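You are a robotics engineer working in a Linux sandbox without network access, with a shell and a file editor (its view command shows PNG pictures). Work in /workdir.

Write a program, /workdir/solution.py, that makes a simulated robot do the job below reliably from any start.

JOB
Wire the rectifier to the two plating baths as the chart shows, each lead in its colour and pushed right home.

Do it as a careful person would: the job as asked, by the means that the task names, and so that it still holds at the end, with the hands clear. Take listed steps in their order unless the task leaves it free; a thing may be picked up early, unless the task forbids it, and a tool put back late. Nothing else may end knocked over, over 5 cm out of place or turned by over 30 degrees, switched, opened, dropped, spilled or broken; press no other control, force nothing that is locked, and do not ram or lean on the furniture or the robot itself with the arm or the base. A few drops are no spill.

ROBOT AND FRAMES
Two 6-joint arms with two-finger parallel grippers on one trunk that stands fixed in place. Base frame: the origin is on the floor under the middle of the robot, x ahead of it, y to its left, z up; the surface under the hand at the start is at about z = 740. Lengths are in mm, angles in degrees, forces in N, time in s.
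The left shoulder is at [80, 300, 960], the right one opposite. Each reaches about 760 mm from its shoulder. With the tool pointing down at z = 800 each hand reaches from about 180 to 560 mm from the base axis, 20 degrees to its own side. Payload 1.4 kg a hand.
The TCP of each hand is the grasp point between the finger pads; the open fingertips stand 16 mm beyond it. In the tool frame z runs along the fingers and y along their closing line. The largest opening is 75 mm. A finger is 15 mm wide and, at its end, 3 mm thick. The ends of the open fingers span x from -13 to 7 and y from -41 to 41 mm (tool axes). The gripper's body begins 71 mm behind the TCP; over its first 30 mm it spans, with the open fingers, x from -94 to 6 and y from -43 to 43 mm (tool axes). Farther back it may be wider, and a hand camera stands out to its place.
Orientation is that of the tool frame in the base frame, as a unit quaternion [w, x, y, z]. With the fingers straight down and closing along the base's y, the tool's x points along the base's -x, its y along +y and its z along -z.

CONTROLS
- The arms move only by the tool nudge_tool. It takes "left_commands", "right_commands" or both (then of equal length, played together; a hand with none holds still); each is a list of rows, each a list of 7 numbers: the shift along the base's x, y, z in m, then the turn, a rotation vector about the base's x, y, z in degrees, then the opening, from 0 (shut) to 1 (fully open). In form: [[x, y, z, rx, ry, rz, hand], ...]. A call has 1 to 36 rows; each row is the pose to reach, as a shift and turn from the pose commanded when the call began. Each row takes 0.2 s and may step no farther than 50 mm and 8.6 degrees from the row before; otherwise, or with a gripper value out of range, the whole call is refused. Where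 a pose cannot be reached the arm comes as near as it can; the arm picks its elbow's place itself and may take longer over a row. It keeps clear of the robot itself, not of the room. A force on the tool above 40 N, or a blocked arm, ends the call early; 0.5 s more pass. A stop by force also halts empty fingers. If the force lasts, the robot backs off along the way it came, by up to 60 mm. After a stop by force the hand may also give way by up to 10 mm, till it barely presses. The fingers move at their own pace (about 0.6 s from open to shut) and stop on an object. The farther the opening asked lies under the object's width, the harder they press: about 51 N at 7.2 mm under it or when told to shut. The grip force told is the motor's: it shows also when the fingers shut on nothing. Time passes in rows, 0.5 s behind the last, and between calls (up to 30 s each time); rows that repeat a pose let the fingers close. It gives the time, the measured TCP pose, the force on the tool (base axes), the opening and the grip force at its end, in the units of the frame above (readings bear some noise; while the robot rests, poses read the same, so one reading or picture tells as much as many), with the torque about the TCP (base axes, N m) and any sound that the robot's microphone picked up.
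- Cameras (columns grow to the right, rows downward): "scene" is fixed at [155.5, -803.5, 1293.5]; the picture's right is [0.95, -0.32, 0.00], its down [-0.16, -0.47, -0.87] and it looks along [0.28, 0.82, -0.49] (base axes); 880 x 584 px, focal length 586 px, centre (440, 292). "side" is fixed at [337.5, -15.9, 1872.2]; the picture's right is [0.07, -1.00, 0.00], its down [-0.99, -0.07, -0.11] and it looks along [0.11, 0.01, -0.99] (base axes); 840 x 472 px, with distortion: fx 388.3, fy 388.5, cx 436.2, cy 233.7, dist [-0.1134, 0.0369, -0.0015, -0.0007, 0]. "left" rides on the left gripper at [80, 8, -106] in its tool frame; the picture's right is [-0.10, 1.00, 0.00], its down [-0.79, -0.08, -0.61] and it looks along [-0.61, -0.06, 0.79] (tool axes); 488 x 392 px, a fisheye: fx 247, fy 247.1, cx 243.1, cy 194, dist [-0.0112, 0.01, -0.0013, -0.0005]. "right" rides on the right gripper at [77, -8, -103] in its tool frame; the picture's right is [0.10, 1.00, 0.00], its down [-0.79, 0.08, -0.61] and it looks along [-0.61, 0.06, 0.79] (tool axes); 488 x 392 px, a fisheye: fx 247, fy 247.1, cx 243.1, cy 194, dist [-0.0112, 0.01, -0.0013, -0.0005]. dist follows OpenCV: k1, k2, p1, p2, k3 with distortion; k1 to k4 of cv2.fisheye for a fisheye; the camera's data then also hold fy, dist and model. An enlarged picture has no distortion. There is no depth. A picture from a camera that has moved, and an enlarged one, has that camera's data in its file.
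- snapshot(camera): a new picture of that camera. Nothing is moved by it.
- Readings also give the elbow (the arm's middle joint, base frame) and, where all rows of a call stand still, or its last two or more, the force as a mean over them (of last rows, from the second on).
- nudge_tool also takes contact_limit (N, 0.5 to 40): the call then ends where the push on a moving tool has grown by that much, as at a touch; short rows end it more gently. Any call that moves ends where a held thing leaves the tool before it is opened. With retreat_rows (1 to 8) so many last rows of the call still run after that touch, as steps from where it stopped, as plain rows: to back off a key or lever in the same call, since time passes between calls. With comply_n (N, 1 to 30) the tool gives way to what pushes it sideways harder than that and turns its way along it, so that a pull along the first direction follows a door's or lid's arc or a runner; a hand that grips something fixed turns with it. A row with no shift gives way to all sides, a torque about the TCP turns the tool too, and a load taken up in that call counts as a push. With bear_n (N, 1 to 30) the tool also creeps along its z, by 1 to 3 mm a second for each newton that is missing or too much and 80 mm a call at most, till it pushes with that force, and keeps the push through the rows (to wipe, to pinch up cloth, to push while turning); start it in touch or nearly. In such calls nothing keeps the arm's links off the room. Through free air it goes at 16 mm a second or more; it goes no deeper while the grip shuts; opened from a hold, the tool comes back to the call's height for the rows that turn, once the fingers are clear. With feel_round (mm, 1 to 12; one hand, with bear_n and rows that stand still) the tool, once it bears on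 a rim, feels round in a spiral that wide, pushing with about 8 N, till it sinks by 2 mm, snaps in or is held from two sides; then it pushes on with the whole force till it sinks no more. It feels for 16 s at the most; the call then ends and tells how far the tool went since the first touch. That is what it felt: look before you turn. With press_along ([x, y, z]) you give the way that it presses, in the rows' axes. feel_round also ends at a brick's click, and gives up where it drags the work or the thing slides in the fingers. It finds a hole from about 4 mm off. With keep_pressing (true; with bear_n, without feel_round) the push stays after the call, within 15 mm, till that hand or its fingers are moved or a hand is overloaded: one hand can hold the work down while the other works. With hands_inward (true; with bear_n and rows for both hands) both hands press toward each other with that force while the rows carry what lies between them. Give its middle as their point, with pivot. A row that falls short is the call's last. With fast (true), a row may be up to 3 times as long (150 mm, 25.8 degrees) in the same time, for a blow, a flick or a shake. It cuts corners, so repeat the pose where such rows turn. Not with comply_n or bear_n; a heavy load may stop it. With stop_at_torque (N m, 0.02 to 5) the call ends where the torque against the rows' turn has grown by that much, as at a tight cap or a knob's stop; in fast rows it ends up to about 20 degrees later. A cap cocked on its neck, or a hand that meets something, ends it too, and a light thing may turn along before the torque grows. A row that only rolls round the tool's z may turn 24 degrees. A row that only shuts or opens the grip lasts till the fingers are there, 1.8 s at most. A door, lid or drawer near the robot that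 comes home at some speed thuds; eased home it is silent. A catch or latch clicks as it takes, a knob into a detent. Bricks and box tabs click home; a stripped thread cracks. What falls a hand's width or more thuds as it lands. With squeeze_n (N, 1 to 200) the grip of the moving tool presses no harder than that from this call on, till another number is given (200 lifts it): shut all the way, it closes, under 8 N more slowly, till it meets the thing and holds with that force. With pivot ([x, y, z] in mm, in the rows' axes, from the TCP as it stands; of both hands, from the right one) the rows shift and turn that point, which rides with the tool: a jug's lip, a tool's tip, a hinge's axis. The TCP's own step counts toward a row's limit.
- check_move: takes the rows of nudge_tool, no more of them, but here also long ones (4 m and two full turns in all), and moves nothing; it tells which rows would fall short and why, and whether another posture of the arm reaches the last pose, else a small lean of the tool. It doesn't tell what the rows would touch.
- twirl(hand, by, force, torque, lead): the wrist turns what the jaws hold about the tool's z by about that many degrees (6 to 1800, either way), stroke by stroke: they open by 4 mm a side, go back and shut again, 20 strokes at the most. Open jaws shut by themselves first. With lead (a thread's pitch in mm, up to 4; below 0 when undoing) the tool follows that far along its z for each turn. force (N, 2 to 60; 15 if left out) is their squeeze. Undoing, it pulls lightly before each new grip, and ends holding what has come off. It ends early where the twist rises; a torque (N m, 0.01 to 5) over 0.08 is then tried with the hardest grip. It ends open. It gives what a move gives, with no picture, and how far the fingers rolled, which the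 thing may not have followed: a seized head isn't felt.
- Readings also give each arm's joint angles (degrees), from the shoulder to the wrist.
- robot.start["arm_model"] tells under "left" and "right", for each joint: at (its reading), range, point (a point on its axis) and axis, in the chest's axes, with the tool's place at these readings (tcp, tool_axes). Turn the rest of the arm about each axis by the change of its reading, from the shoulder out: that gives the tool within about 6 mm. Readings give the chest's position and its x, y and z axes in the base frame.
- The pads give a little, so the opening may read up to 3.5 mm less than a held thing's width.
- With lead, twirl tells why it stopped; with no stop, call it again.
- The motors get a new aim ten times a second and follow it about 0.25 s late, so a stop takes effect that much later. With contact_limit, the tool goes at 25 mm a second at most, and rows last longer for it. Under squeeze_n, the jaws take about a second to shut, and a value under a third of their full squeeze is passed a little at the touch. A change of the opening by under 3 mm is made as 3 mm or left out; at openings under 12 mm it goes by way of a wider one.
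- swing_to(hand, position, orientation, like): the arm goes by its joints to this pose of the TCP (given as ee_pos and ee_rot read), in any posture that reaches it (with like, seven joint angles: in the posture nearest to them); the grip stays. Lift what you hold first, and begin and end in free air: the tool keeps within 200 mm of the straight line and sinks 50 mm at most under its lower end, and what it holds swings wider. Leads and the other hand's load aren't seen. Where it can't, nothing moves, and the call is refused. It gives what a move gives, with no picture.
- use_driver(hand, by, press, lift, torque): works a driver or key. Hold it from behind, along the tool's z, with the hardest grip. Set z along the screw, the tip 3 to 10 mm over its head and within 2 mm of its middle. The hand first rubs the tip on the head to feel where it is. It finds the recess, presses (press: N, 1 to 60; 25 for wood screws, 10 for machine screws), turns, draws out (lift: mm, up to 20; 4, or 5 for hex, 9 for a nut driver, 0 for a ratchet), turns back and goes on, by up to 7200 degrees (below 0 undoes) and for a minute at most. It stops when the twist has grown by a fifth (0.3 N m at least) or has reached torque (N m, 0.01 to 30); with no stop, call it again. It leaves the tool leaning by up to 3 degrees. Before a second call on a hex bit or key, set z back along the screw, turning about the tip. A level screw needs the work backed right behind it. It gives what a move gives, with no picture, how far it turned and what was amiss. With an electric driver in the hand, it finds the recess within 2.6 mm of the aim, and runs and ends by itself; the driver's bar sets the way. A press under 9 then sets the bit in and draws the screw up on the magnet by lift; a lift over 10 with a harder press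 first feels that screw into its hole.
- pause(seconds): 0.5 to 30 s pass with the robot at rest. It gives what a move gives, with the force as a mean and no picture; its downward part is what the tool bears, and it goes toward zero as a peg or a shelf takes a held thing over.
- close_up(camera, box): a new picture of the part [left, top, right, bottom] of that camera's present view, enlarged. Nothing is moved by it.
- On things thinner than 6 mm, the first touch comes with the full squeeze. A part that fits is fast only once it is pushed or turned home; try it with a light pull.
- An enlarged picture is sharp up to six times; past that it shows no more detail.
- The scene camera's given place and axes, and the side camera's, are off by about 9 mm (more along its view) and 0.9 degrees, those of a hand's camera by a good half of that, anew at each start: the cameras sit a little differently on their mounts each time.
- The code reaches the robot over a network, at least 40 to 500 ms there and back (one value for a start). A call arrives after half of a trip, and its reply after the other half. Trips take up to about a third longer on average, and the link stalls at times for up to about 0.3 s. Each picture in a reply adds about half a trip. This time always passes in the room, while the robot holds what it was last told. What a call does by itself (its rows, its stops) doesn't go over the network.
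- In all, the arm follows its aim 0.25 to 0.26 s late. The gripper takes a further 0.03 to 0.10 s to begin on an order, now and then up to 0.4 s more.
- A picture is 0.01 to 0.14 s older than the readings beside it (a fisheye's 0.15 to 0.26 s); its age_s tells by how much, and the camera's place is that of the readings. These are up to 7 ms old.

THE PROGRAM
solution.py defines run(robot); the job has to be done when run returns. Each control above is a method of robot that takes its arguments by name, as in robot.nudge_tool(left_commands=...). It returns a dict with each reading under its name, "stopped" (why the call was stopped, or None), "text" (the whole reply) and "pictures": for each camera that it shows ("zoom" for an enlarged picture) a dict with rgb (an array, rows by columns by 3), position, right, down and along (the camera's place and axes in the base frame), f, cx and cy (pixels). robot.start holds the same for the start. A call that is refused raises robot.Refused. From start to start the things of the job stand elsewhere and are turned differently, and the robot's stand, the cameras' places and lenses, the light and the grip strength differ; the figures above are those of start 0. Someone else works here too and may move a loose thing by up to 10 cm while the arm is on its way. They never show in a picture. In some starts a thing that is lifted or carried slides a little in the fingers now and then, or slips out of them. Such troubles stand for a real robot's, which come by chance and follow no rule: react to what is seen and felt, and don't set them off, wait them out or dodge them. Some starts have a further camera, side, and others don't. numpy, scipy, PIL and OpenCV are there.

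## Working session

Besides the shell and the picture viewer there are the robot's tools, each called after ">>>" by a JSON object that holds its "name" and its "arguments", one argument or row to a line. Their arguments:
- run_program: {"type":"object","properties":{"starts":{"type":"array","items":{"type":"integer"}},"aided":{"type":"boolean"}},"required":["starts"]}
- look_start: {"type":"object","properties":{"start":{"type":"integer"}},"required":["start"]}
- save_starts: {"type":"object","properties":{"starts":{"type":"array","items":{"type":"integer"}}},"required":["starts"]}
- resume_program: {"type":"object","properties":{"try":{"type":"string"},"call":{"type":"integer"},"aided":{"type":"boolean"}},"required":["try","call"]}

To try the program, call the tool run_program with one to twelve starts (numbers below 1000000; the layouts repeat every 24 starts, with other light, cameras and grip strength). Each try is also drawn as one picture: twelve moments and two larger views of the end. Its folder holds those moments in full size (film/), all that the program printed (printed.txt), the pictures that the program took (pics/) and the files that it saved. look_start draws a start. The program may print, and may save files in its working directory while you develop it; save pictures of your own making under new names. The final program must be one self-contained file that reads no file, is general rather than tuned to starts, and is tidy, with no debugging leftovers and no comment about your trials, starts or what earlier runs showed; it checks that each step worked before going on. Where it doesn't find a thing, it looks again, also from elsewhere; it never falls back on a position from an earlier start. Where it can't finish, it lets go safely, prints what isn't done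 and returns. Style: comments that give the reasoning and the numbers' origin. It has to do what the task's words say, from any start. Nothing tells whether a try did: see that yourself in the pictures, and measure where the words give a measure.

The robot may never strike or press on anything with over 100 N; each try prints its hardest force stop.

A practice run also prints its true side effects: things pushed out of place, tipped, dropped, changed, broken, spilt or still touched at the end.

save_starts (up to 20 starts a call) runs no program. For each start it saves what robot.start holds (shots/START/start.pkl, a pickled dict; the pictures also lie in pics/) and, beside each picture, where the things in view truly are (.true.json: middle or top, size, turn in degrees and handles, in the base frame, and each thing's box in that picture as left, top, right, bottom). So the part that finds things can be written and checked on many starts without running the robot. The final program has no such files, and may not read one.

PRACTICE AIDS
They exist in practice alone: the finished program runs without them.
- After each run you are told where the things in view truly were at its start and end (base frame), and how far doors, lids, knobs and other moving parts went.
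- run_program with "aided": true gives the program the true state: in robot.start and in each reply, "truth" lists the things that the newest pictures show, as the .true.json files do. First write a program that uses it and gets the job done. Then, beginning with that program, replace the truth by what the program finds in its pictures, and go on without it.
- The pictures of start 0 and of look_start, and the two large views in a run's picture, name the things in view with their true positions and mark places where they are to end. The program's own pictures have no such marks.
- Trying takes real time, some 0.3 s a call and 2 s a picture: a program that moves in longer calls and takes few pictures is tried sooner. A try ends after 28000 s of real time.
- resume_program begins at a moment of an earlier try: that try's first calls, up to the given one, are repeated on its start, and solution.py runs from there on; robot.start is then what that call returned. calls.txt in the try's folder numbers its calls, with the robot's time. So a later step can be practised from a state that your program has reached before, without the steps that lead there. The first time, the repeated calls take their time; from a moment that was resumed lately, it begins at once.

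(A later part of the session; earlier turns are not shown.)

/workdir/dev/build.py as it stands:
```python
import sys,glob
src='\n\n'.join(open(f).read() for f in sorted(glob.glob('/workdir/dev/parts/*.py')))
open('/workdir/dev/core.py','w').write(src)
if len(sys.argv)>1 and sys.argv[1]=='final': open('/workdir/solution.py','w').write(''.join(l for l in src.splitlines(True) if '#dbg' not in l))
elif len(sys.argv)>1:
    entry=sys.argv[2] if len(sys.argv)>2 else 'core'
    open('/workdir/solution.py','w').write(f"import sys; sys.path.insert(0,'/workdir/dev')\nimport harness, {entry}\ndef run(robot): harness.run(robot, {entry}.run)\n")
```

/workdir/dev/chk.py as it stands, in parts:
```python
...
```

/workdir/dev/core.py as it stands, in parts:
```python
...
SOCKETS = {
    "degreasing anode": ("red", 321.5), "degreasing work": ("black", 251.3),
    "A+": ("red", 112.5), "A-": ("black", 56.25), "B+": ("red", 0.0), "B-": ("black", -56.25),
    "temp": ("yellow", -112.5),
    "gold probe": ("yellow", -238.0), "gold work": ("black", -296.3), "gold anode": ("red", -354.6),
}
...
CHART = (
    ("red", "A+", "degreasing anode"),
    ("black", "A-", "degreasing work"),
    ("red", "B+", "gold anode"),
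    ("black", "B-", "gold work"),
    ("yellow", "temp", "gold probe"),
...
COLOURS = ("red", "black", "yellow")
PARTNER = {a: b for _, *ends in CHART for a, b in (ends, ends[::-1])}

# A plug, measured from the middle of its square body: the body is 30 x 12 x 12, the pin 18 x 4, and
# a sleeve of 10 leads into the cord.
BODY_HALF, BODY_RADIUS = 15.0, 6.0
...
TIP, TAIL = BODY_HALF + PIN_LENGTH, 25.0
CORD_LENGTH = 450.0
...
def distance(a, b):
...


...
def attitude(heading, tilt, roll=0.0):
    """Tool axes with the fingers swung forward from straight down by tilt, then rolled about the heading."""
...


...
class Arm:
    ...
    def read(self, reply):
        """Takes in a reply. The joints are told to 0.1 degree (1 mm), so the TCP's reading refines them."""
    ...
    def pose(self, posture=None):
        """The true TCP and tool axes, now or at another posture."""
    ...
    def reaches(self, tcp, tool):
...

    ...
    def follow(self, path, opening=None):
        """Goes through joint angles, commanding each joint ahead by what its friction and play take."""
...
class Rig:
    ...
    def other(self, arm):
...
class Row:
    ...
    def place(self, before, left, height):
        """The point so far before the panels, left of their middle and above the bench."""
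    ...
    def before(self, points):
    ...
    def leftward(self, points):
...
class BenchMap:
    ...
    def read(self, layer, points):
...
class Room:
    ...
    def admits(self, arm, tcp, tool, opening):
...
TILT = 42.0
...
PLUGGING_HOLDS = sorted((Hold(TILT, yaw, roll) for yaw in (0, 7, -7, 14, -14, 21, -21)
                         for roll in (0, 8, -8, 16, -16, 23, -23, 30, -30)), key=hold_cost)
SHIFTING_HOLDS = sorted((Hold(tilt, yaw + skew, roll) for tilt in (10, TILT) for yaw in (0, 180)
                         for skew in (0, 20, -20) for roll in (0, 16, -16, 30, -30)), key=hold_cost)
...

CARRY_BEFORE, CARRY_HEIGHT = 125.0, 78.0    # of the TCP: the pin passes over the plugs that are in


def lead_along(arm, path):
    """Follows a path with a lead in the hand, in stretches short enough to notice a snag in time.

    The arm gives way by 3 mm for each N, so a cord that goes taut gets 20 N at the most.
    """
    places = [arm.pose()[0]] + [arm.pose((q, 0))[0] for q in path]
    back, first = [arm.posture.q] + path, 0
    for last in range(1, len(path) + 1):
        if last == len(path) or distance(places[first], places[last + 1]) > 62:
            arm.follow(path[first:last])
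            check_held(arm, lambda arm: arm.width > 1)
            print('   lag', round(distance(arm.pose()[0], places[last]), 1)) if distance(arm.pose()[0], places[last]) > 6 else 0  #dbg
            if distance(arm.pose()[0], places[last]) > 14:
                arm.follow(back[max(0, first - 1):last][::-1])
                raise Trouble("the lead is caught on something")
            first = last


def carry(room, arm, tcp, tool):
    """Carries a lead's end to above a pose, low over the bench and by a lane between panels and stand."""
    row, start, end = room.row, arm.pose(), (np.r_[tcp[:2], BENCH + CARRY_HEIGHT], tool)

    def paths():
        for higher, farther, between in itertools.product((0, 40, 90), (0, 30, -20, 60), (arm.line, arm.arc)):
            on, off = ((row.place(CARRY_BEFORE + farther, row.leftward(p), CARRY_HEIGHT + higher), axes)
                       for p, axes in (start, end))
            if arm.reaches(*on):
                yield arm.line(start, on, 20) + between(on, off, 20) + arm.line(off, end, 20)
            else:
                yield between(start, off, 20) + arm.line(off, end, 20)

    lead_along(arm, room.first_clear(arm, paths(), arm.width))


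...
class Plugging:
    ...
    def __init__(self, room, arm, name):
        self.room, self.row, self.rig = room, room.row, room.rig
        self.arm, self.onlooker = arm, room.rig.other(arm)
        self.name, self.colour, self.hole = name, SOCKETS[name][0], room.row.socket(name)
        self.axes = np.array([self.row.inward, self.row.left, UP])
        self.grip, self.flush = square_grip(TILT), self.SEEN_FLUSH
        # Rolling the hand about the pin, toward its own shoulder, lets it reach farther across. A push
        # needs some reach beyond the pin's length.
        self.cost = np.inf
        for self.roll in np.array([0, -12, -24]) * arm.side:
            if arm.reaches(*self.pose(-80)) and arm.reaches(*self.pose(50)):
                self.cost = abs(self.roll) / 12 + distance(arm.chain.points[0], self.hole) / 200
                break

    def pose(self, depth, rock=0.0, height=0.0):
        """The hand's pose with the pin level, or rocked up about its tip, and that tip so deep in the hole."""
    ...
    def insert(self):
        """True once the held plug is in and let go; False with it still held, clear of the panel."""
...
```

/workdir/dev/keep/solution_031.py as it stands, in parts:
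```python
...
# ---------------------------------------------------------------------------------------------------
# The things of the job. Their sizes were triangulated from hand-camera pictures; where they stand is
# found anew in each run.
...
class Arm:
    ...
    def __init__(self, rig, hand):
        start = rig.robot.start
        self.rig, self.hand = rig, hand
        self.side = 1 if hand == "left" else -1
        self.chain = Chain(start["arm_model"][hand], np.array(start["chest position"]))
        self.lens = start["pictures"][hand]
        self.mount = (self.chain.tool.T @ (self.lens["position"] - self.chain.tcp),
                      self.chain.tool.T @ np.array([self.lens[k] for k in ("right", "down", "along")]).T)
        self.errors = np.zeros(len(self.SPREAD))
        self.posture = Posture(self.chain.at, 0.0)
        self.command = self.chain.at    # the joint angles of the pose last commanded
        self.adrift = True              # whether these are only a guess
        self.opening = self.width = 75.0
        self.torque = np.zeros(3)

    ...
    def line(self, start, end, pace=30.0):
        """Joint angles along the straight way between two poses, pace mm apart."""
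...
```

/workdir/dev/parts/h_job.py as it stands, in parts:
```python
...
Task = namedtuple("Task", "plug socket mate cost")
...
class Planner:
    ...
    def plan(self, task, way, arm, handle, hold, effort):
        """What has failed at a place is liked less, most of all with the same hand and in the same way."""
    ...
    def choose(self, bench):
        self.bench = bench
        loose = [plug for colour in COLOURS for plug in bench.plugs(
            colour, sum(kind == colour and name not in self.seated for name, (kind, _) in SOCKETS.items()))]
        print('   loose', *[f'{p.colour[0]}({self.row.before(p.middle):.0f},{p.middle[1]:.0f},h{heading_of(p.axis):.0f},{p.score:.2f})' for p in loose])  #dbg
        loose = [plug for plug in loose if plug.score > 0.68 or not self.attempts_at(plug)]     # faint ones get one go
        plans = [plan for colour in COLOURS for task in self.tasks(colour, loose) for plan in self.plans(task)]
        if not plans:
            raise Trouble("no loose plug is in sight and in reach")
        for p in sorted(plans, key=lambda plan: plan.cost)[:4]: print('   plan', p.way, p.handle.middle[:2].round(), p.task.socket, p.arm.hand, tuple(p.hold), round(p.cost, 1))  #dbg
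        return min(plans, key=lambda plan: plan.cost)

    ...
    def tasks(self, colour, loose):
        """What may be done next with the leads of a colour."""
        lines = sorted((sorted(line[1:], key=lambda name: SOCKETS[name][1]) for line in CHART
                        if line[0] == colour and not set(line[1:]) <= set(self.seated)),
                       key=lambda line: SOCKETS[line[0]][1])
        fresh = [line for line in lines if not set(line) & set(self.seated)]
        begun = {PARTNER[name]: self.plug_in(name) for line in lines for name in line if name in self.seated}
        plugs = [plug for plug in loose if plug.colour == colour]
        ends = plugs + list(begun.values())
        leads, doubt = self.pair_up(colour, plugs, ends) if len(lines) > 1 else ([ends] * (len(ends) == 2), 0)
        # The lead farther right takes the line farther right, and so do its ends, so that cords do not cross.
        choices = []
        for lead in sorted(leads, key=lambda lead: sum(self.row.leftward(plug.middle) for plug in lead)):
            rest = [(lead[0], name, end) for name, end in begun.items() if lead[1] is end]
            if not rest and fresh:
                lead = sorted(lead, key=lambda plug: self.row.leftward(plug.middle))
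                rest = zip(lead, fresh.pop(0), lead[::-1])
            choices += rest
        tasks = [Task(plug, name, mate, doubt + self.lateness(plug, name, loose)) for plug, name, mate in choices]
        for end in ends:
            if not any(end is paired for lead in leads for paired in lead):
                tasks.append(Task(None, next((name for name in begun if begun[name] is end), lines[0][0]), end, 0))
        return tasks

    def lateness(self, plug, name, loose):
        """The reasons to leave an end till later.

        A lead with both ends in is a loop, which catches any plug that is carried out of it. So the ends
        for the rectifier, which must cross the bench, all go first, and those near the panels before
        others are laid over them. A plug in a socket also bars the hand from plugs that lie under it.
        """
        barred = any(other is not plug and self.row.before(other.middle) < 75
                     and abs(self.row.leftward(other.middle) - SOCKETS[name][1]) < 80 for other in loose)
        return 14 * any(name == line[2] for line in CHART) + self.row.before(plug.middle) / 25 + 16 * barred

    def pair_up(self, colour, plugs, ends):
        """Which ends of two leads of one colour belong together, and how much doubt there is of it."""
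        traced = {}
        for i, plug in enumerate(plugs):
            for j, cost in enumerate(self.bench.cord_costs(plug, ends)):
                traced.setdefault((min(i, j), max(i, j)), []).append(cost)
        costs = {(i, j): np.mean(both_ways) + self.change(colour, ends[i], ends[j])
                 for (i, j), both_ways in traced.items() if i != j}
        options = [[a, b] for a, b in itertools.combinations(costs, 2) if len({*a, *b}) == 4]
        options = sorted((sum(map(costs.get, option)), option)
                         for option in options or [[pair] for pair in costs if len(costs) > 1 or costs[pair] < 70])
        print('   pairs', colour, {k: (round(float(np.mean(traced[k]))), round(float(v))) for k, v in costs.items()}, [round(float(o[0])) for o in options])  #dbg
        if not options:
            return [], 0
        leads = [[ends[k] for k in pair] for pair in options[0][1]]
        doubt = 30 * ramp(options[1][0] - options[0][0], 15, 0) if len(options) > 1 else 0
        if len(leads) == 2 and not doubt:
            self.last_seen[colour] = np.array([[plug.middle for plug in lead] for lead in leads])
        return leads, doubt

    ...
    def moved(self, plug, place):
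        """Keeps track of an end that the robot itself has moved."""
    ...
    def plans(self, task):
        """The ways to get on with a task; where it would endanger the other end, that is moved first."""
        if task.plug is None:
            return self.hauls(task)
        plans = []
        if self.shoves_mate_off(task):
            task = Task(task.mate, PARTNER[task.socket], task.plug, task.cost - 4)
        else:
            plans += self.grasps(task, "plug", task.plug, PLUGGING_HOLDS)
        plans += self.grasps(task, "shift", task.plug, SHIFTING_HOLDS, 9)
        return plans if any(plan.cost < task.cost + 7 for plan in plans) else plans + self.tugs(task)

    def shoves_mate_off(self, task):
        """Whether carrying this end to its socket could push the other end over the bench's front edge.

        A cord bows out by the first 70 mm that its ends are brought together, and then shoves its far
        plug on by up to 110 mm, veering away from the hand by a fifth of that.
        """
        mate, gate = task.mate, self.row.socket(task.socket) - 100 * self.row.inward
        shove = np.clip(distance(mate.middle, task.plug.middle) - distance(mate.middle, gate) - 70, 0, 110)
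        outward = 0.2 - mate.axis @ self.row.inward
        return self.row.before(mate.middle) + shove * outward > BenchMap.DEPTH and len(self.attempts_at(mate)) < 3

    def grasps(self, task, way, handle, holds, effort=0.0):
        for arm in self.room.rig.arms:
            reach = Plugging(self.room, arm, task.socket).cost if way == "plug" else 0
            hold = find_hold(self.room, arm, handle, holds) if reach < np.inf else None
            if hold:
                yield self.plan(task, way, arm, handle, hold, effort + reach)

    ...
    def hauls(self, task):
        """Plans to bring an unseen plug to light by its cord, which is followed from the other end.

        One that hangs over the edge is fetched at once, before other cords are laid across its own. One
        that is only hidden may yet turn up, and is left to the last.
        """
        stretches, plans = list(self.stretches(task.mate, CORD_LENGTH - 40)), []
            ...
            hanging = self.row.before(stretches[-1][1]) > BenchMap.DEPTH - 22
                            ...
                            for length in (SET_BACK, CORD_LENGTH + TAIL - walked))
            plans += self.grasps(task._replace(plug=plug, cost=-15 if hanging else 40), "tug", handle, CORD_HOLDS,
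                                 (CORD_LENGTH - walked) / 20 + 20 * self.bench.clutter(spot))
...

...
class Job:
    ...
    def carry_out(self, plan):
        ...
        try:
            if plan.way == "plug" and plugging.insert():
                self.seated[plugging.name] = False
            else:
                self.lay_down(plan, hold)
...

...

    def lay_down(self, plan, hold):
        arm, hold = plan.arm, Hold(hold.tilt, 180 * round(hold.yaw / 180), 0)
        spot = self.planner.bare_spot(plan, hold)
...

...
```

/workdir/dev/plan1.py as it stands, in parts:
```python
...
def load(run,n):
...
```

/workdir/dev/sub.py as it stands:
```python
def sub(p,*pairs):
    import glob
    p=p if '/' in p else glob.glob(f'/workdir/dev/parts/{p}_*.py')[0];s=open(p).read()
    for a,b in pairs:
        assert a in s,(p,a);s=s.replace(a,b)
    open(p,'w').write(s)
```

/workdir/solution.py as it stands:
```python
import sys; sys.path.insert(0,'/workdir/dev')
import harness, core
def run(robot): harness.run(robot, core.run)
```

>>> {"name": "run_program", "arguments": {
  "starts": [121,114,119,110],
  "aided": true
}}

```text
start 121: the program ran to its end; ended at 1177 s after 635 calls; force stops 0; side effects: none; picture: runs/032_start121/film.png
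truly, at the start (base frame, mm): red lead middle [383.0, 166.0, 743.0]; red plug middle [325.0, 411.0, 746.0], turned -9.0 degrees; red plug middle [440.0, -79.0, 746.0], turned 84.0 degrees; black lead middle [334.0, 161.0, 742.0]; black plug middle [379.0, 409.0, 746.0], turned 89.0 degrees; black plug middle [294.0, -87.0, 746.0], turned 72.0 degrees; yellow lead middle [455.0, -87.0, 742.0]; yellow plug middle [461.0, 165.0, 746.0], turned 77.0 degrees; yellow plug middle [448.0, -339.0, 746.0], turned 92.0 degrees; black lead middle [302.0, -131.0, 743.0]; black plug middle [299.0, 120.0, 746.0], turned -89.0 degrees; black plug middle [294.0, -383.0, 746.0], turned 42.0 degrees; red lead middle [341.0, 10.0, 743.0]; red plug middle [326.0, 262.0, 746.0], turned -83.0 degrees; red plug middle [351.0, -242.0, 746.0], turned 74.0 degrees
truly, at the end (base frame, mm): red lead middle [411.0, 200.0, 765.0]; red plug middle [479.0, 370.0, 785.0], turned -85.0 degrees; red plug middle [479.0, 162.0, 785.0], turned 93.0 degrees; black lead middle [353.0, 195.0, 758.0]; black plug middle [479.0, 300.0, 785.0], turned -4.0 degrees; black plug middle [479.0, 106.0, 785.0], turned 160.0 degrees; yellow lead middle [436.0, -50.0, 769.0]; yellow plug middle [479.0, -62.0, 785.0], turned 27.0 degrees; yellow plug middle [479.0, -187.0, 785.0], turned 140.0 degrees; black lead middle [360.0, -142.0, 757.0]; black plug middle [479.0, -6.0, 785.0], turned -106.0 degrees; black plug middle [479.0, -245.0, 785.0], turned 148.0 degrees; red lead middle [419.0, -95.0, 767.0]; red plug middle [479.0, 50.0, 785.0], turned 56.0 degrees; red plug middle [479.0, -303.0, 785.0], turned -98.0 degrees

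start 114: the program ran to its end; ended at 1948 s after 1203 calls; force stops 1, the hardest at 43 N; side effects: none; picture: runs/032_start114/film.png
truly, at the start (base frame, mm): red lead middle [424.0, 33.0, 744.0]; red plug middle [451.0, 277.0, 746.0], turned 57.0 degrees; red plug middle [407.0, -206.0, 750.0], turned 169.0 degrees; black lead middle [369.0, 46.0, 742.0]; black plug middle [352.0, 297.0, 746.0], turned 85.0 degrees; black plug middle [386.0, -206.0, 746.0], turned 78.0 degrees; yellow lead middle [431.0, -196.0, 742.0]; yellow plug middle [432.0, 56.0, 746.0], turned 53.0 degrees; yellow plug middle [448.0, -447.0, 746.0], turned 96.0 degrees; black lead middle [307.0, -184.0, 742.0]; black plug middle [323.0, 67.0, 746.0], turned 80.0 degrees; black plug middle [291.0, -435.0, 746.0], turned 68.0 degrees; red lead middle [434.0, -152.0, 743.0]; red plug middle [486.0, 91.0, 746.0], turned 164.0 degrees; red plug middle [387.0, -394.0, 746.0], turned 74.0 degrees
truly, at the end (base frame, mm): red lead middle [470.0, -46.0, 774.0]; red plug middle [371.0, 17.0, 746.0], turned -40.0 degrees; red plug middle [529.0, 62.0, 785.0], turned -93.0 degrees; black lead middle [463.0, 27.0, 779.0]; black plug middle [529.0, 200.0, 785.0], turned -74.0 degrees; black plug middle [529.0, 6.0, 785.0], turned -118.0 degrees; yellow lead middle [444.0, -195.0, 767.0]; yellow plug middle [529.0, -162.0, 785.0], turned -78.0 degrees; yellow plug middle [529.0, -287.0, 785.0], turned 66.0 degrees; black lead middle [405.0, -232.0, 761.0]; black plug middle [526.0, -106.0, 785.0], turned 95.0 degrees; black plug middle [529.0, -345.0, 785.0], turned 148.0 degrees; red lead middle [446.0, -231.0, 762.0]; red plug middle [529.0, -50.0, 785.0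], turned 83.0 degrees; red plug middle [529.0, -403.0, 785.0], turned -123.0 degrees

start 119: the program ran to its end; ended at 1055 s after 594 calls; force stops 0; side effects: none; picture: runs/032_start119/film.png
truly, at the start (base frame, mm): red lead middle [419.0, 48.0, 742.0]; red plug middle [386.0, 296.0, 746.0], turned -63.0 degrees; red plug middle [457.0, -199.0, 746.0], turned -4.0 degrees; black lead middle [252.0, -27.0, 742.0]; black plug middle [229.0, 224.0, 746.0], turned 5.0 degrees; black plug middle [273.0, -278.0, 746.0], turned 161.0 degrees; yellow lead middle [409.0, -159.0, 743.0]; yellow plug middle [446.0, 86.0, 746.0], turned 87.0 degrees; yellow plug middle [379.0, -405.0, 746.0], turned 95.0 degrees; black lead middle [290.0, -230.0, 743.0]; black plug middle [244.0, 18.0, 746.0], turned -79.0 degrees; black plug middle [334.0, -478.0, 746.0], turned 95.0 degrees; red lead middle [325.0, -99.0, 742.0]; red plug middle [326.0, 153.0, 746.0], turned 92.0 degrees; red plug middle [324.0, -351.0, 746.0], turned 67.0 degrees
truly, at the end (base frame, mm): red lead middle [412.0, 97.0, 766.0]; red plug middle [479.0, 270.0, 785.0], turned -74.0 degrees; red plug middle [479.0, 62.0, 785.0], turned 90.0 degrees; black lead middle [399.0, 52.0, 770.0]; black plug middle [479.0, 200.0, 785.0], turned 92.0 degrees; black plug middle [479.0, 6.0, 785.0], turned 102.0 degrees; yellow lead middle [392.0, -155.0, 762.0]; yellow plug middle [479.0, -162.0, 785.0], turned 84.0 degrees; yellow plug middle [479.0, -287.0, 785.0], turned 154.0 degrees; black lead middle [412.0, -161.0, 773.0]; black plug middle [479.0, -106.0, 785.0], turned -76.0 degrees; black plug middle [479.0, -345.0, 785.0], turned -91.0 degrees; red lead middle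 [415.0, -196.0, 775.0]; red plug middle [479.0, -50.0, 785.0], turned -66.0 degrees; red plug middle [479.0, -403.0, 785.0], turned -105.0 degrees

start 110: the program ran to its end; ended at 1067 s after 572 calls; force stops 0; side effects: none; picture: runs/032_start110/film.png
truly, at the start (base frame, mm): red lead middle [425.0, 96.0, 742.0]; red plug middle [397.0, 346.0, 746.0], turned 93.0 degrees; red plug middle [468.0, -150.0, 746.0], turned 50.0 degrees; black lead middle [283.0, 44.0, 742.0]; black plug middle [289.0, 295.0, 746.0], turned 93.0 degrees; black plug middle [254.0, -207.0, 746.0], turned 78.0 degrees; yellow lead middle [438.0, -48.0, 743.0]; yellow plug middle [456.0, 194.0, 746.0], turned 125.0 degrees; yellow plug middle [426.0, -287.0, 746.0], turned -179.0 degrees; black lead middle [329.0, -60.0, 743.0]; black plug middle [385.0, 186.0, 746.0], turned 57.0 degrees; black plug middle [233.0, -291.0, 746.0], turned -111.0 degrees; red lead middle [303.0, -151.0, 742.0]; red plug middle [322.0, 100.0, 746.0], turned 88.0 degrees; red plug middle [285.0, -402.0, 746.0], turned 83.0 degrees
truly, at the end (base frame, mm): red lead middle [426.0, 137.0, 775.0]; red plug middle [479.0, 319.0, 785.0], turned -89.0 degrees; red plug middle [479.0, 112.0, 785.0], turned 87.0 degrees; black lead middle [380.0, 103.0, 759.0]; black plug middle [479.0, 250.0, 785.0], turned 178.0 degrees; black plug middle [479.0, 56.0, 785.0], turned -118.0 degrees; yellow lead middle [409.0, -94.0, 765.0]; yellow plug middle [479.0, -112.0, 785.0], turned 90.0 degrees; yellow plug middle [479.0, -237.0, 785.0], turned 105.0 degrees; black lead middle [404.0, -126.0, 763.0]; black plug middle [479.0, -56.0, 785.0], turned 39.0 degrees; black plug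 middle [479.0, -295.0, 785.0], turned -140.0 degrees; red lead middle [408.0, -151.0, 768.0]; red plug middle [479.0, 0.0, 785.0], turned 85.0 degrees; red plug middle [479.0, -353.0, 785.0], turned -83.0 degrees
```

```bash
cd /workdir && python3 dev/chk.py 032
```

```text
032_start110 home 20 laid 2 lined 10 sways 6 F 21 19 16 21 11 16 14 14 14 21 |  572 wall 1789 cpu 181
032_start114 home 15 laid 10 lined 10 sways 5 F 14 14 14 16 21 19 14 14 14 14 | 1203 wall 4279 cpu 361
      120 Starting this step over: the right hand has no proper hold (opening 12.5 mm).
      164    > stopped in row 7 (left hand): the arm was blocked (hand on something outside); the commanded pose is now the measured on
      246 Starting this step over: the lead is caught on something.
      444    > stopped in row 9 (right hand): the force on the tool passed its limit at 43 N (the readings are from after the stop); th
      444 Starting this step over: the right hand's move ended early (stopped in row 9 (right hand): the force on the tool passed its l
      471 Starting this step over: the left hand has no proper hold (opening 0.0 mm).
      495 Starting this step over: the left hand has no proper hold (opening 2.8 mm).
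      517 Starting this step over: the left hand has no proper hold (opening 3.0 mm).
      519    > heard: pop
      532 There is no plug in A-.
      581 The black plug is short of home in B-.
      630 Starting this step over: the left hand has no proper hold (opening 0.0 mm).
      712 Starting this step over: the lead is caught on something.
      736 Starting this step over: the left hand has no proper hold (opening 15.0 mm).
      758 Starting this step over: the lead is caught on something.
      781 Starting this step over: the lead is caught on something.
      845 Starting this step over: the right hand has no proper hold (opening 15.5 mm).
      864 Starting this step over: the left hand has no proper hold (opening 15.0 mm).
      958 Starting this step over: the lead is caught on something.
      982 Starting this step over: the lead is caught on something.
     1007 Starting this step over: the lead is caught on something.
     1030 Starting this step over: the lead is caught on something.
     1054 Starting this step over: the lead is caught on something.
     1080 Starting this step over: the lead is caught on something.
     1104 Starting this step over: the lead is caught on something.
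     1127 Starting this step over: the lead is caught on something.
     1151 Starting this step over: the lead is caught on something.
     1174 Starting this step over: the lead is caught on something.
     1197 Starting this step over: the lead is caught on something.
     1203 Not done: no plug is right home in degreasing anode, B-.
032_start119 home 20 laid 2 lined 10 sways 1 F 21 14 21 11 19 14 14 14 14 14 |  594 wall 1895 cpu 166
      287 Starting this step over: the red plug is not where it was seen.
032_start121 home 20 laid 0 lined 10 sways 2 F 21 19 14 14 16 14 19 14 14 14 |  635 wall 1795 cpu 191
      240 Starting this step over: the left hand has no proper hold (opening 0.0 mm).
      255    > stopped in row 4 (right hand): the arm was blocked (hand on something outside); the commanded pose is now the measured o
      255 Starting this step over: the right hand's move ended early (stopped in row 4 (right hand): the arm was blocked (hand on somet
      278 Starting this step over: the left hand has no proper hold (opening 0.0 mm).
      297 Starting this step over: the right hand has no proper hold (opening 0.0 mm).
```

```bash
cd /workdir && grep -v ' \(push\|sway\|touch\|lined\|down\|shut\|hover\|held\|pairs\|out\) \| in  \|snap' runs/032_start114/out.txt | awk '/ plan /{if(p)next;p=1} !/ plan /{p=0} $1<=535' | sed 's/,0\.[0-9]*)/)/g' | cut -c1-190; cd runs/032_start114/d; python3 /workdir/dev/sheet.py /workdir/v/a.png 2 900 $(ls *map.jpg | sed -n '1,12p')
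```

```text
  65    loose r(131,-210,h-73) r(153,-392,h-92) r(89,274,h87) r(54,86,h80) b(250,-433,h-93) b(189,294,h93) b(218,62,h86) b(153,-206,h-85) y(108,51,h80) y(93,-445,h-86)
  65    plan plug [499.  86.] B+ right (42.0, 0, 0) 3.6
 103 The red plug is home in B+.
 110    loose r(131,-210,h-71) r(153,-390,h-92) r(90,274,h87) b(250,-432,h-93) b(218,62,h86) b(189,294,h93) b(153,-206,h-85) y(108,51,h80) y(93,-443,h-86)
 110    plan plug [444.  51.] temp right (42.0, 0, 0) 5.6
 120 Starting this step over: the right hand has no proper hold (opening 12.5 mm).
 130    loose r(158,-405,h-79) r(132,-227,h-79) r(90,255,h87) b(251,-434,h-93) b(190,294,h93) b(218,63,h86) b(155,-202,h-86) y(91,-457,h-83) y(116,36,h94)
 130    plan plug [ 420. -227.] A+ left (42.0, 0, 0) 6.7
 164    > stopped in row 7 (left hand): the arm was blocked (hand on something outside); the commanded pose is now the measured one
 187 The red plug is home in A+.
 195    loose r(162,-415,h-83) r(104,262,h114) b(250,-433,h-93) b(190,293,h93) b(218,61,h86) b(157,-201,h-87) y(91,-456,h-83) y(116,37,h97)
 195    plan plug [ 395. -201.] A- left (42.0, 0, 0) 7.8
 227 The black plug is home in A-.
 234    loose r(162,-417,h-83) r(104,262,h114) b(250,-434,h-93) b(219,62,h86) b(190,341,h112) y(116,37,h97) y(90,-457,h-83)
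 234    plan plug [436.  37.] temp right (42.0, 0, 0) 8.5
 244    lag 7.1
 245    lag 21.4
 246 Starting this step over: the lead is caught on something.
 258    loose r(178,-453,h-105) r(50,70,h115) b(250,-433,h-93) b(192,154,h77) b(218,61,h87) y(87,-514,h-107) y(123,-34,h70)
 258    plan plug [430. -34.] temp right (42.0, 0, 0) 6.2
 269    lag 8.3
 270    lag 13.7
 294 The yellow plug is home in temp.
 301    loose r(180,-455,h-108) r(37,10,h82) b(250,-432,h-93) b(197,38,h86) b(218,62,h86) y(87,-530,h-122)
 301    plan plug [335.  62.] B- right (42.0, 0, 0) 10.1
 342 The black plug is home in B-.
 349    loose r(180,-454,h-108) r(35,12,h77) b(256,-471,h-86) b(197,39,h84) y(87,-530,h-123)
 349    plan plug [ 465. -530.] gold probe right (42.0, 7, 16) 19.5
 388 The yellow plug is home in gold probe.
 395    loose r(179,-455,h-108) r(35,12,h77) b(255,-471,h-86) b(199,40,h82)
 395    plan plug [ 373. -455.] gold anode right (42.0, 0, 0) 22.5
 424 The red plug is home in gold anode.
 431    loose r(24,2,h56) b(256,-473,h-86) b(199,39,h82)
 431    plan tug [487. -60.] degreasing anode right (42.0, 0, 0) 25.0
 444    > stopped in row 9 (right hand): the force on the tool passed its limit at 43 N (the readings are from after the stop); the commanded pose is now the measured one
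 444 Starting this step over: the right hand's move ended early (stopped in row 9 (right hand): the force on the tool passed its limit at 43 N (the readings are from after the stop); the com
 458    loose r(38,-7,h43) b(256,-472,h-86) b(199,40,h78)
 458    plan plug [514.  -7.] degreasing anode left (42.0, -7, -8) 17.2
 471 Starting this step over: the left hand has no proper hold (opening 0.0 mm).
 481    loose r(38,-7,h44) b(256,-473,h-86) b(200,38,h77)
 481    plan plug [514.  -7.] degreasing anode left (42.0, -7, -8) 19.7
 495 Starting this step over: the left hand has no proper hold (opening 2.8 mm).
 507    loose r(38,-8,h44) b(256,-473,h-86) b(200,38,h77)
 507    plan shift [514.  -8.] degreasing anode left (42.0, 0, -16) 22.0
 517 Starting this step over: the left hand has no proper hold (opening 3.0 mm).
 519    > heard: pop
 526 The red plug is home in A+.
 532 There is no plug in A-.
 535 The red plug is home in B+.
```

View /workdir/v/a.png

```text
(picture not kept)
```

```bash
cd /workdir && cp dev/keep/solution_031.py solution.py && cat > dev/ends.py <<'E'
import pickle,cv2,numpy as np
R={0:(540,0),1:(490,50),2:(540,-50),3:(490,0),4:(490,50),5:(540,0),6:(490,0),7:(540,-50),8:(490,50),9:(490,0),10:(540,-50),11:(490,0),12:(540,0),13:(490,0),14:(490,0),15:(540,100),16:(490,-50),17:(540,-100),18:(540,-50),19:(490,50),20:(490,0),21:(490,-50),22:(490,50),23:(490,-50)}
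ims=[];done=set()
for s in [15,39,17,0,1,2,3,16,22,23,7,9,12,20]:
    P=pickle.load(open(f'shots/{s}/start.pkl','rb'))['pictures']
    if 'side' not in P or s%24 in done or len(ims)==6: continue
    done.add(s%24);p=P['side'];x,y=R[s%24];b,l=np.mgrid[-400:600:4,1100:-1100:-4];W=np.stack([x-b,y+l,740+0*b],-1)-p['position']
    L=W@np.array([p['right'],p['down'],p['along']]).T;K=np.array([[p['f'],0,p['cx']],[0,p['fy'],p['cy']],[0,0,1]])
    uv=cv2.projectPoints(L.reshape(-1,3),np.zeros(3),np.zeros(3),K,np.array(p['dist']))[0].reshape(*b.shape,2).astype('f')
    im=cv2.remap(p['rgb'][...,::-1].copy(),uv[...,0],uv[...,1],1)
    for l0 in(-600,600): cv2.line(im,((1100-l0)//4,100),((1100-l0)//4,175),(0,255,0))
    cv2.putText(im,str(s),(5,20),0,.7,(0,255,255),2);ims.append(im)
cv2.imwrite('v/a.png',np.vstack([np.hstack(ims[i:i+3]) for i in(0,3)]))
E
python3 dev/ends.py
```

```text
(no output)
```

View /workdir/v/a.png

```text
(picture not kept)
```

```bash
cd /workdir && dev/s 032 121 228 325 120 | grep -v "push\|loose"; dev/s 032 114 431 446 120;  dev/s 032 114 152 166 100; python3 dev/lag.py runs/032_start114 438 444 | cut -c1-200
```

```text
 232    plan tug [462. -43.] temp left (42.0, -20, 0) 12.9
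 238    down [ 2.46 -1.35 16.58] (42.0, -20, 0) 0.0
 239    shut [-0.    4.27 -1.32] 0.0
 240 Starting this step over: the left hand has no proper hold (opening 0.0 mm).
 250    plan tug [463. -44.] temp right (42.0, -20, 0) 13.6
 255    > stopped in row 4 (right hand): the arm was blocked (hand on something outside); the commanded pose is now the 
 255 Starting this step over: the right hand's move ended early (stopped in row 4 (right hand): the arm was blocked (han
 267    plan tug [462. -43.] temp left (42.0, -20, 0) 16.1
 276    down [ 3.73 -3.71 15.97] (42.0, -20, 0) 0.0
 277    shut [0.03 0.18 1.24] 0.0
 278 Starting this step over: the left hand has no proper hold (opening 0.0 mm).
 288    plan tug [458. -43.] temp right (42.0, -20, 0) 16.8
 295    down [-2.23  0.45 -1.  ] (42.0, -20, 0) 0.0
 296    shut [-2.16  0.87 -1.02] 0.0
 297 Starting this step over: the right hand has no proper hold (opening 0.0 mm).
 307    plan plug [473. 145.] temp right (42.0, -21, -30) 6.0
 312    hover [-1.  -2.5  0. ] 0.0 0.71
 315    down [1.18 1.42 0.01] (42.0, -21, -23) 0.0
 316    shut [ 1.33 -0.97  1.79] 10.8
 321    lag 6.3
 322    lag 6.9

 431    loose r(24,2,h56,0.81) b(256,-473,h-86,0.93) b(199,39,h82,0.91)
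 431    plan tug [487. -60.] degreasing anode right (42.0, 0, 0) 25.0
 441    down [ 1.57 -0.21  0.24] (42.0, 0, 0) 0.0
 442    shut [ 1.33  0.88 -0.06] 3.0
 443    lay down [352.37 -84.35 746.  ] 27.860222235026047
 444    > stopped in row 9 (right hand): the force on the tool passed its limit at 43 N (the readings are from after the
 444 Starting this step over: the right hand's move ended early (stopped in row 9 (right hand): the force on the tool pa

 154    held [-6.08  0.    3.4 ] 38.0 0.75 disc [0.  3.2 0.4] 0.84 room -2.0
 157    held [-5.28  0.    3.6 ] 38.0 0.66 disc [0.  3.2 0.4] 0.84 room -1.2
 159    lined [-2.98  0.23  0.77]
 160    touch [ 2.09 -1.98  2.36]
 161    sway 0 [ 2.38 -1.93  2.04]
 162    sway 1.8 [11.1   0.98  0.09]
 162    in  left [11.1   0.98  0.09]
 164    > stopped in row 7 (left hand): the arm was blocked (hand on something outside); the command
 164 The push at A+ was broken off: the left hand's move ended early (stopped in row 7 (left hand): 

438 r 1 dc [-0.    0.    0.53 -0.   -0.72 -0.81] dq [ 0.09  0.14  0.03 -0.   -0.27 -0.16] lag [-0.36  0.82  0.05  0.7  -0.14 -0.38]
439 r 1 dc [ 0.   -0.    0.14  0.    0.72  0.12] dq [-0.14  0.02 -0.04  0.08  0.03  0.06] lag [-0.21  0.8   0.22  0.63  0.55 -0.32]
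440 r 4 dc [ 0.76  2.63  0.42 -3.51  0.03 -0.04] dq [ 0.4   2.07  0.5  -3.24  0.09 -0.06] lag [ 0.15  1.36  0.15  0.36  0.49 -0.31]
441 r 1 dc [-0.32  1.36 -0.47  2.33  0.4   0.41] dq [-0.    0.81 -0.38  0.37  0.06  0.07] lag [-0.17  1.9   0.06  2.31  0.83  0.04]
442 r 4 dc [0. 0. 0. 0. 0. 0.] dq [-0.09  0.03 -0.09  0.31 -0.28  0.  ] lag [-0.08  1.87  0.14  2.01  1.12  0.03]
443 r 8 dc [ -2.92 -15.44   4.68   6.47  -2.71  -2.64] dq [ -2.08 -11.63   4.71   5.01  -2.56  -1.94] lag [-0.92 -1.94  0.11  3.47  0.97 -0.67]
444 r 9 dc [ 11.46  -9.97  16.65 -11.63  26.03  31.22] dq [  8.88  -3.47  11.05 -18.63  26.17  28.83] lag [ 1.66 -8.44  5.7  10.46  0.83  1.73]
```

```bash
cd /workdir/dev && python3 - <<'E'
from sub import sub
import re
sub('a',('''PARTNER = {a: b for _, *ends in CHART for a, b in (ends, ends[::-1])}
''','''PARTNER = {a: b for _, *ends in CHART for a, b in (ends, ends[::-1])}
BATH_SOCKETS = {line[2] for line in CHART}
'''))
sub('f',('''    back, first = [arm.posture.q] + path, 0
''','''    gone = np.cumsum([0] + [distance(a, b) for a, b in zip(places, places[1:])])
    back, first = [arm.posture.q] + path, 0
'''),('distance(places[first], places[last + 1]) > 62','gone[last + 1] - gone[first] > 62'),
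('def carry(room, arm, tcp, tool):','def carry(room, arm, tcp, tool, lane=CARRY_BEFORE):'),
('row.place(CARRY_BEFORE + farther,','row.place(lane + farther,'))
sub('g',('''        self.cost = np.inf
        for self.roll in np.array([0, -12, -24]) * arm.side:
            if arm.reaches(*self.pose(-80)) and arm.reaches(*self.pose(50)):
''','''        self.cost, other_bath = np.inf, name in BATH_SOCKETS and SOCKETS[name][1] * arm.side < 0
        for self.roll in np.array([0, -12, -24]) * arm.side:
            if not other_bath and arm.reaches(*self.pose(-80)) and arm.reaches(*self.pose(50)):
'''),('''        # needs some reach beyond the pin's length.
''','''        # needs some reach beyond the pin's length. Each bath is served by the arm on its side.
'''))
s=open('parts/h_job.py').read()
def cut(a,b): return s[s.index(a):s.index(b)]
sub('h',(cut('    def shoves_mate_off','    def grasps'),''),
(cut('''        """The ways to get on with a task''','''        return plans if any(plan.cost'''),'''        if task.plug is None:
            return self.hauls(task)
        plans = [*self.grasps(task, "plug", task.plug, PLUGGING_HOLDS),
                 *self.grasps(task, "shift", task.plug, SHIFTING_HOLDS, 9)]
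'''),
(cut('    def lateness','    def pair_up'),'''    def lateness(self, task, tasks):
        """The reasons to leave an end till later.

        A plug that is carried back over a cord which lies across its own hooks the two together. So the
        ends for the baths all go first, as that sorts the leads to their sides; and of those the ones
        near the panels, before others are laid over them. A plug in a socket also bars the hand from
        plugs that lie under it.
        """
        if task.plug is None:
            return 0
        for_bath = task.socket in BATH_SOCKETS
        rivals = [other.plug.middle for other in tasks
                  if other is not task and other.plug and (other.socket in BATH_SOCKETS) == for_bath]
        barring = any(self.row.before(rival) < 75 and abs(self.row.leftward(rival) - SOCKETS[task.socket][1]) < 80
                      for rival in rivals)
        return 30 * (not for_bath) + self.row.before(task.plug.middle) / 25 + 16 * barring

'''),
('''        plans = [plan for colour in COLOURS for task in self.tasks(colour, loose) for plan in self.plans(task)]
''','''        tasks = [task for colour in COLOURS for task in self.tasks(colour, loose)]
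        tasks = [task._replace(cost=task.cost + self.lateness(task, tasks)) for task in tasks]
        plans = [plan for task in tasks for plan in self.plans(task)]
'''),
('''[Task(plug, name, mate, doubt + self.lateness(plug, name, loose)) for plug, name, mate in choices]''','''[Task(*choice, doubt) for choice in choices]'''),
('cost=-15 if hanging else 40','cost=-15 if hanging else 60'),
('''        try:
            if plan.way == "plug" and plugging.insert():
''','''        try:
            if plan.way == "plug" and plugging.name in BATH_SOCKETS and PARTNER[plugging.name] not in self.seated:
                self.draw_out(plan.arm, plan.task.mate)
            if plan.way == "plug" and plugging.insert():
'''),
('''    def lay_down(self, plan, hold):
''','''    def draw_out(self, arm, mate):
        """Draws a held lead lengthwise from among the others, until its far end is on this arm's side too."""
        row, length = self.row, CORD_LENGTH + TAIL
        tool = attitude(row.heading + 45 * arm.side, TILT)      # bent like this, the cord folds on the way back
        for out in (570, 540, 510, 480):                        # the bench ends at 650
            tcp = row.place(DRAW_BEFORE, out * arm.side, CARRY_HEIGHT)
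            if row.leftward(mate.middle) * arm.side < out - length and self.room.admits(arm, tcp, tool, arm.width):
                carry(self.room, arm, tcp, tool, DRAW_BEFORE)
                self.planner.moved(mate, row.place(row.before(mate.middle), (out - length) * arm.side, BODY_RADIUS))
                return

    def lay_down(self, plan, hold):
'''))
sub('f',('''the pin passes over the plugs that are in
''','''the pin passes over the plugs that are in
DRAW_BEFORE = 165.0                         # mid-bench, which brings a dragged end away from panels and edge
'''))
E
python3 build.py dev; python3 plan1.py 032_start114 65; python3 plan1.py 032_start121 65 | grep plan
```

```text
   loose r(131,-210,h-73,0.87) r(153,-392,h-92,0.86) r(89,274,h87,0.82) r(54,86,h80,0.82) b(250,-433,h-93,0.93) b(189,294,h93,0.92) b(218,62,h86,0.92) b(153,-206,h-85,0.87) y(108,51,h80,0.81) y(93,-445,h-86,0.78)
   pairs red {(0, 1): (40, 40), (0, 2): (3, 3), (0, 3): (40, 40), (1, 2): (40, 40), (1, 3): (2, 2), (2, 3): (40, 40)} [5, 80, 80]
   pairs black {(0, 1): (40, 40), (0, 2): (1, 1), (0, 3): (40, 40), (1, 2): (40, 40), (1, 3): (2, 2), (2, 3): (40, 40)} [4, 80, 80]
   plan plug [464. 274.] degreasing anode left (42.0, 0, -8) 5.0
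   plan plug [ 460. -445.] gold probe right (42.0, 0, 0) 5.0
   plan plug [ 399. -392.] gold anode right (42.0, 0, 0) 7.4
   plan shift [464. 274.] degreasing anode left (10, 0, 0) 8.1
14.1 s
   plan plug [ 450. -338.] gold probe right (42.0, 7, 8) 3.2
   plan plug [381. 405.] degreasing work left (42.0, 0, 0) 5.6
   plan shift [ 450. -338.] gold probe right (10, 0, 16) 6.7
   plan plug [329. 407.] degreasing anode left (42.0, 0, 0) 7.7
```

```bash
cd /workdir/dev && python3 - <<'E'
from sub import sub
sub('h',('''        arm.follow(path + arm.line(drawn, raised, 15))
''','''        lead_along(arm, path + arm.line(drawn, raised, 15))
'''))
E
python3 build.py dev; cat > o <<'E'
#!/bin/bash
# dev/o RUN START [from to]: one line per round
awk -v a=${3:-0} -v b=${4:-9999} '$1>=a&&$1<=b' /workdir/runs/$1_start$2/out.txt | grep -v ' \(push\|sway\|touch\|lined\|down\|shut\|hover\|held\|pairs\|out\) \| in  \|snap\|is home' | awk '/ plan /{if(p)next;p=1} !/ plan /{p=0} 1' | sed 's/,0\.[0-9]*)/)/g' | cut -c1-170
E
chmod +x o
```

```text
(no output)
```

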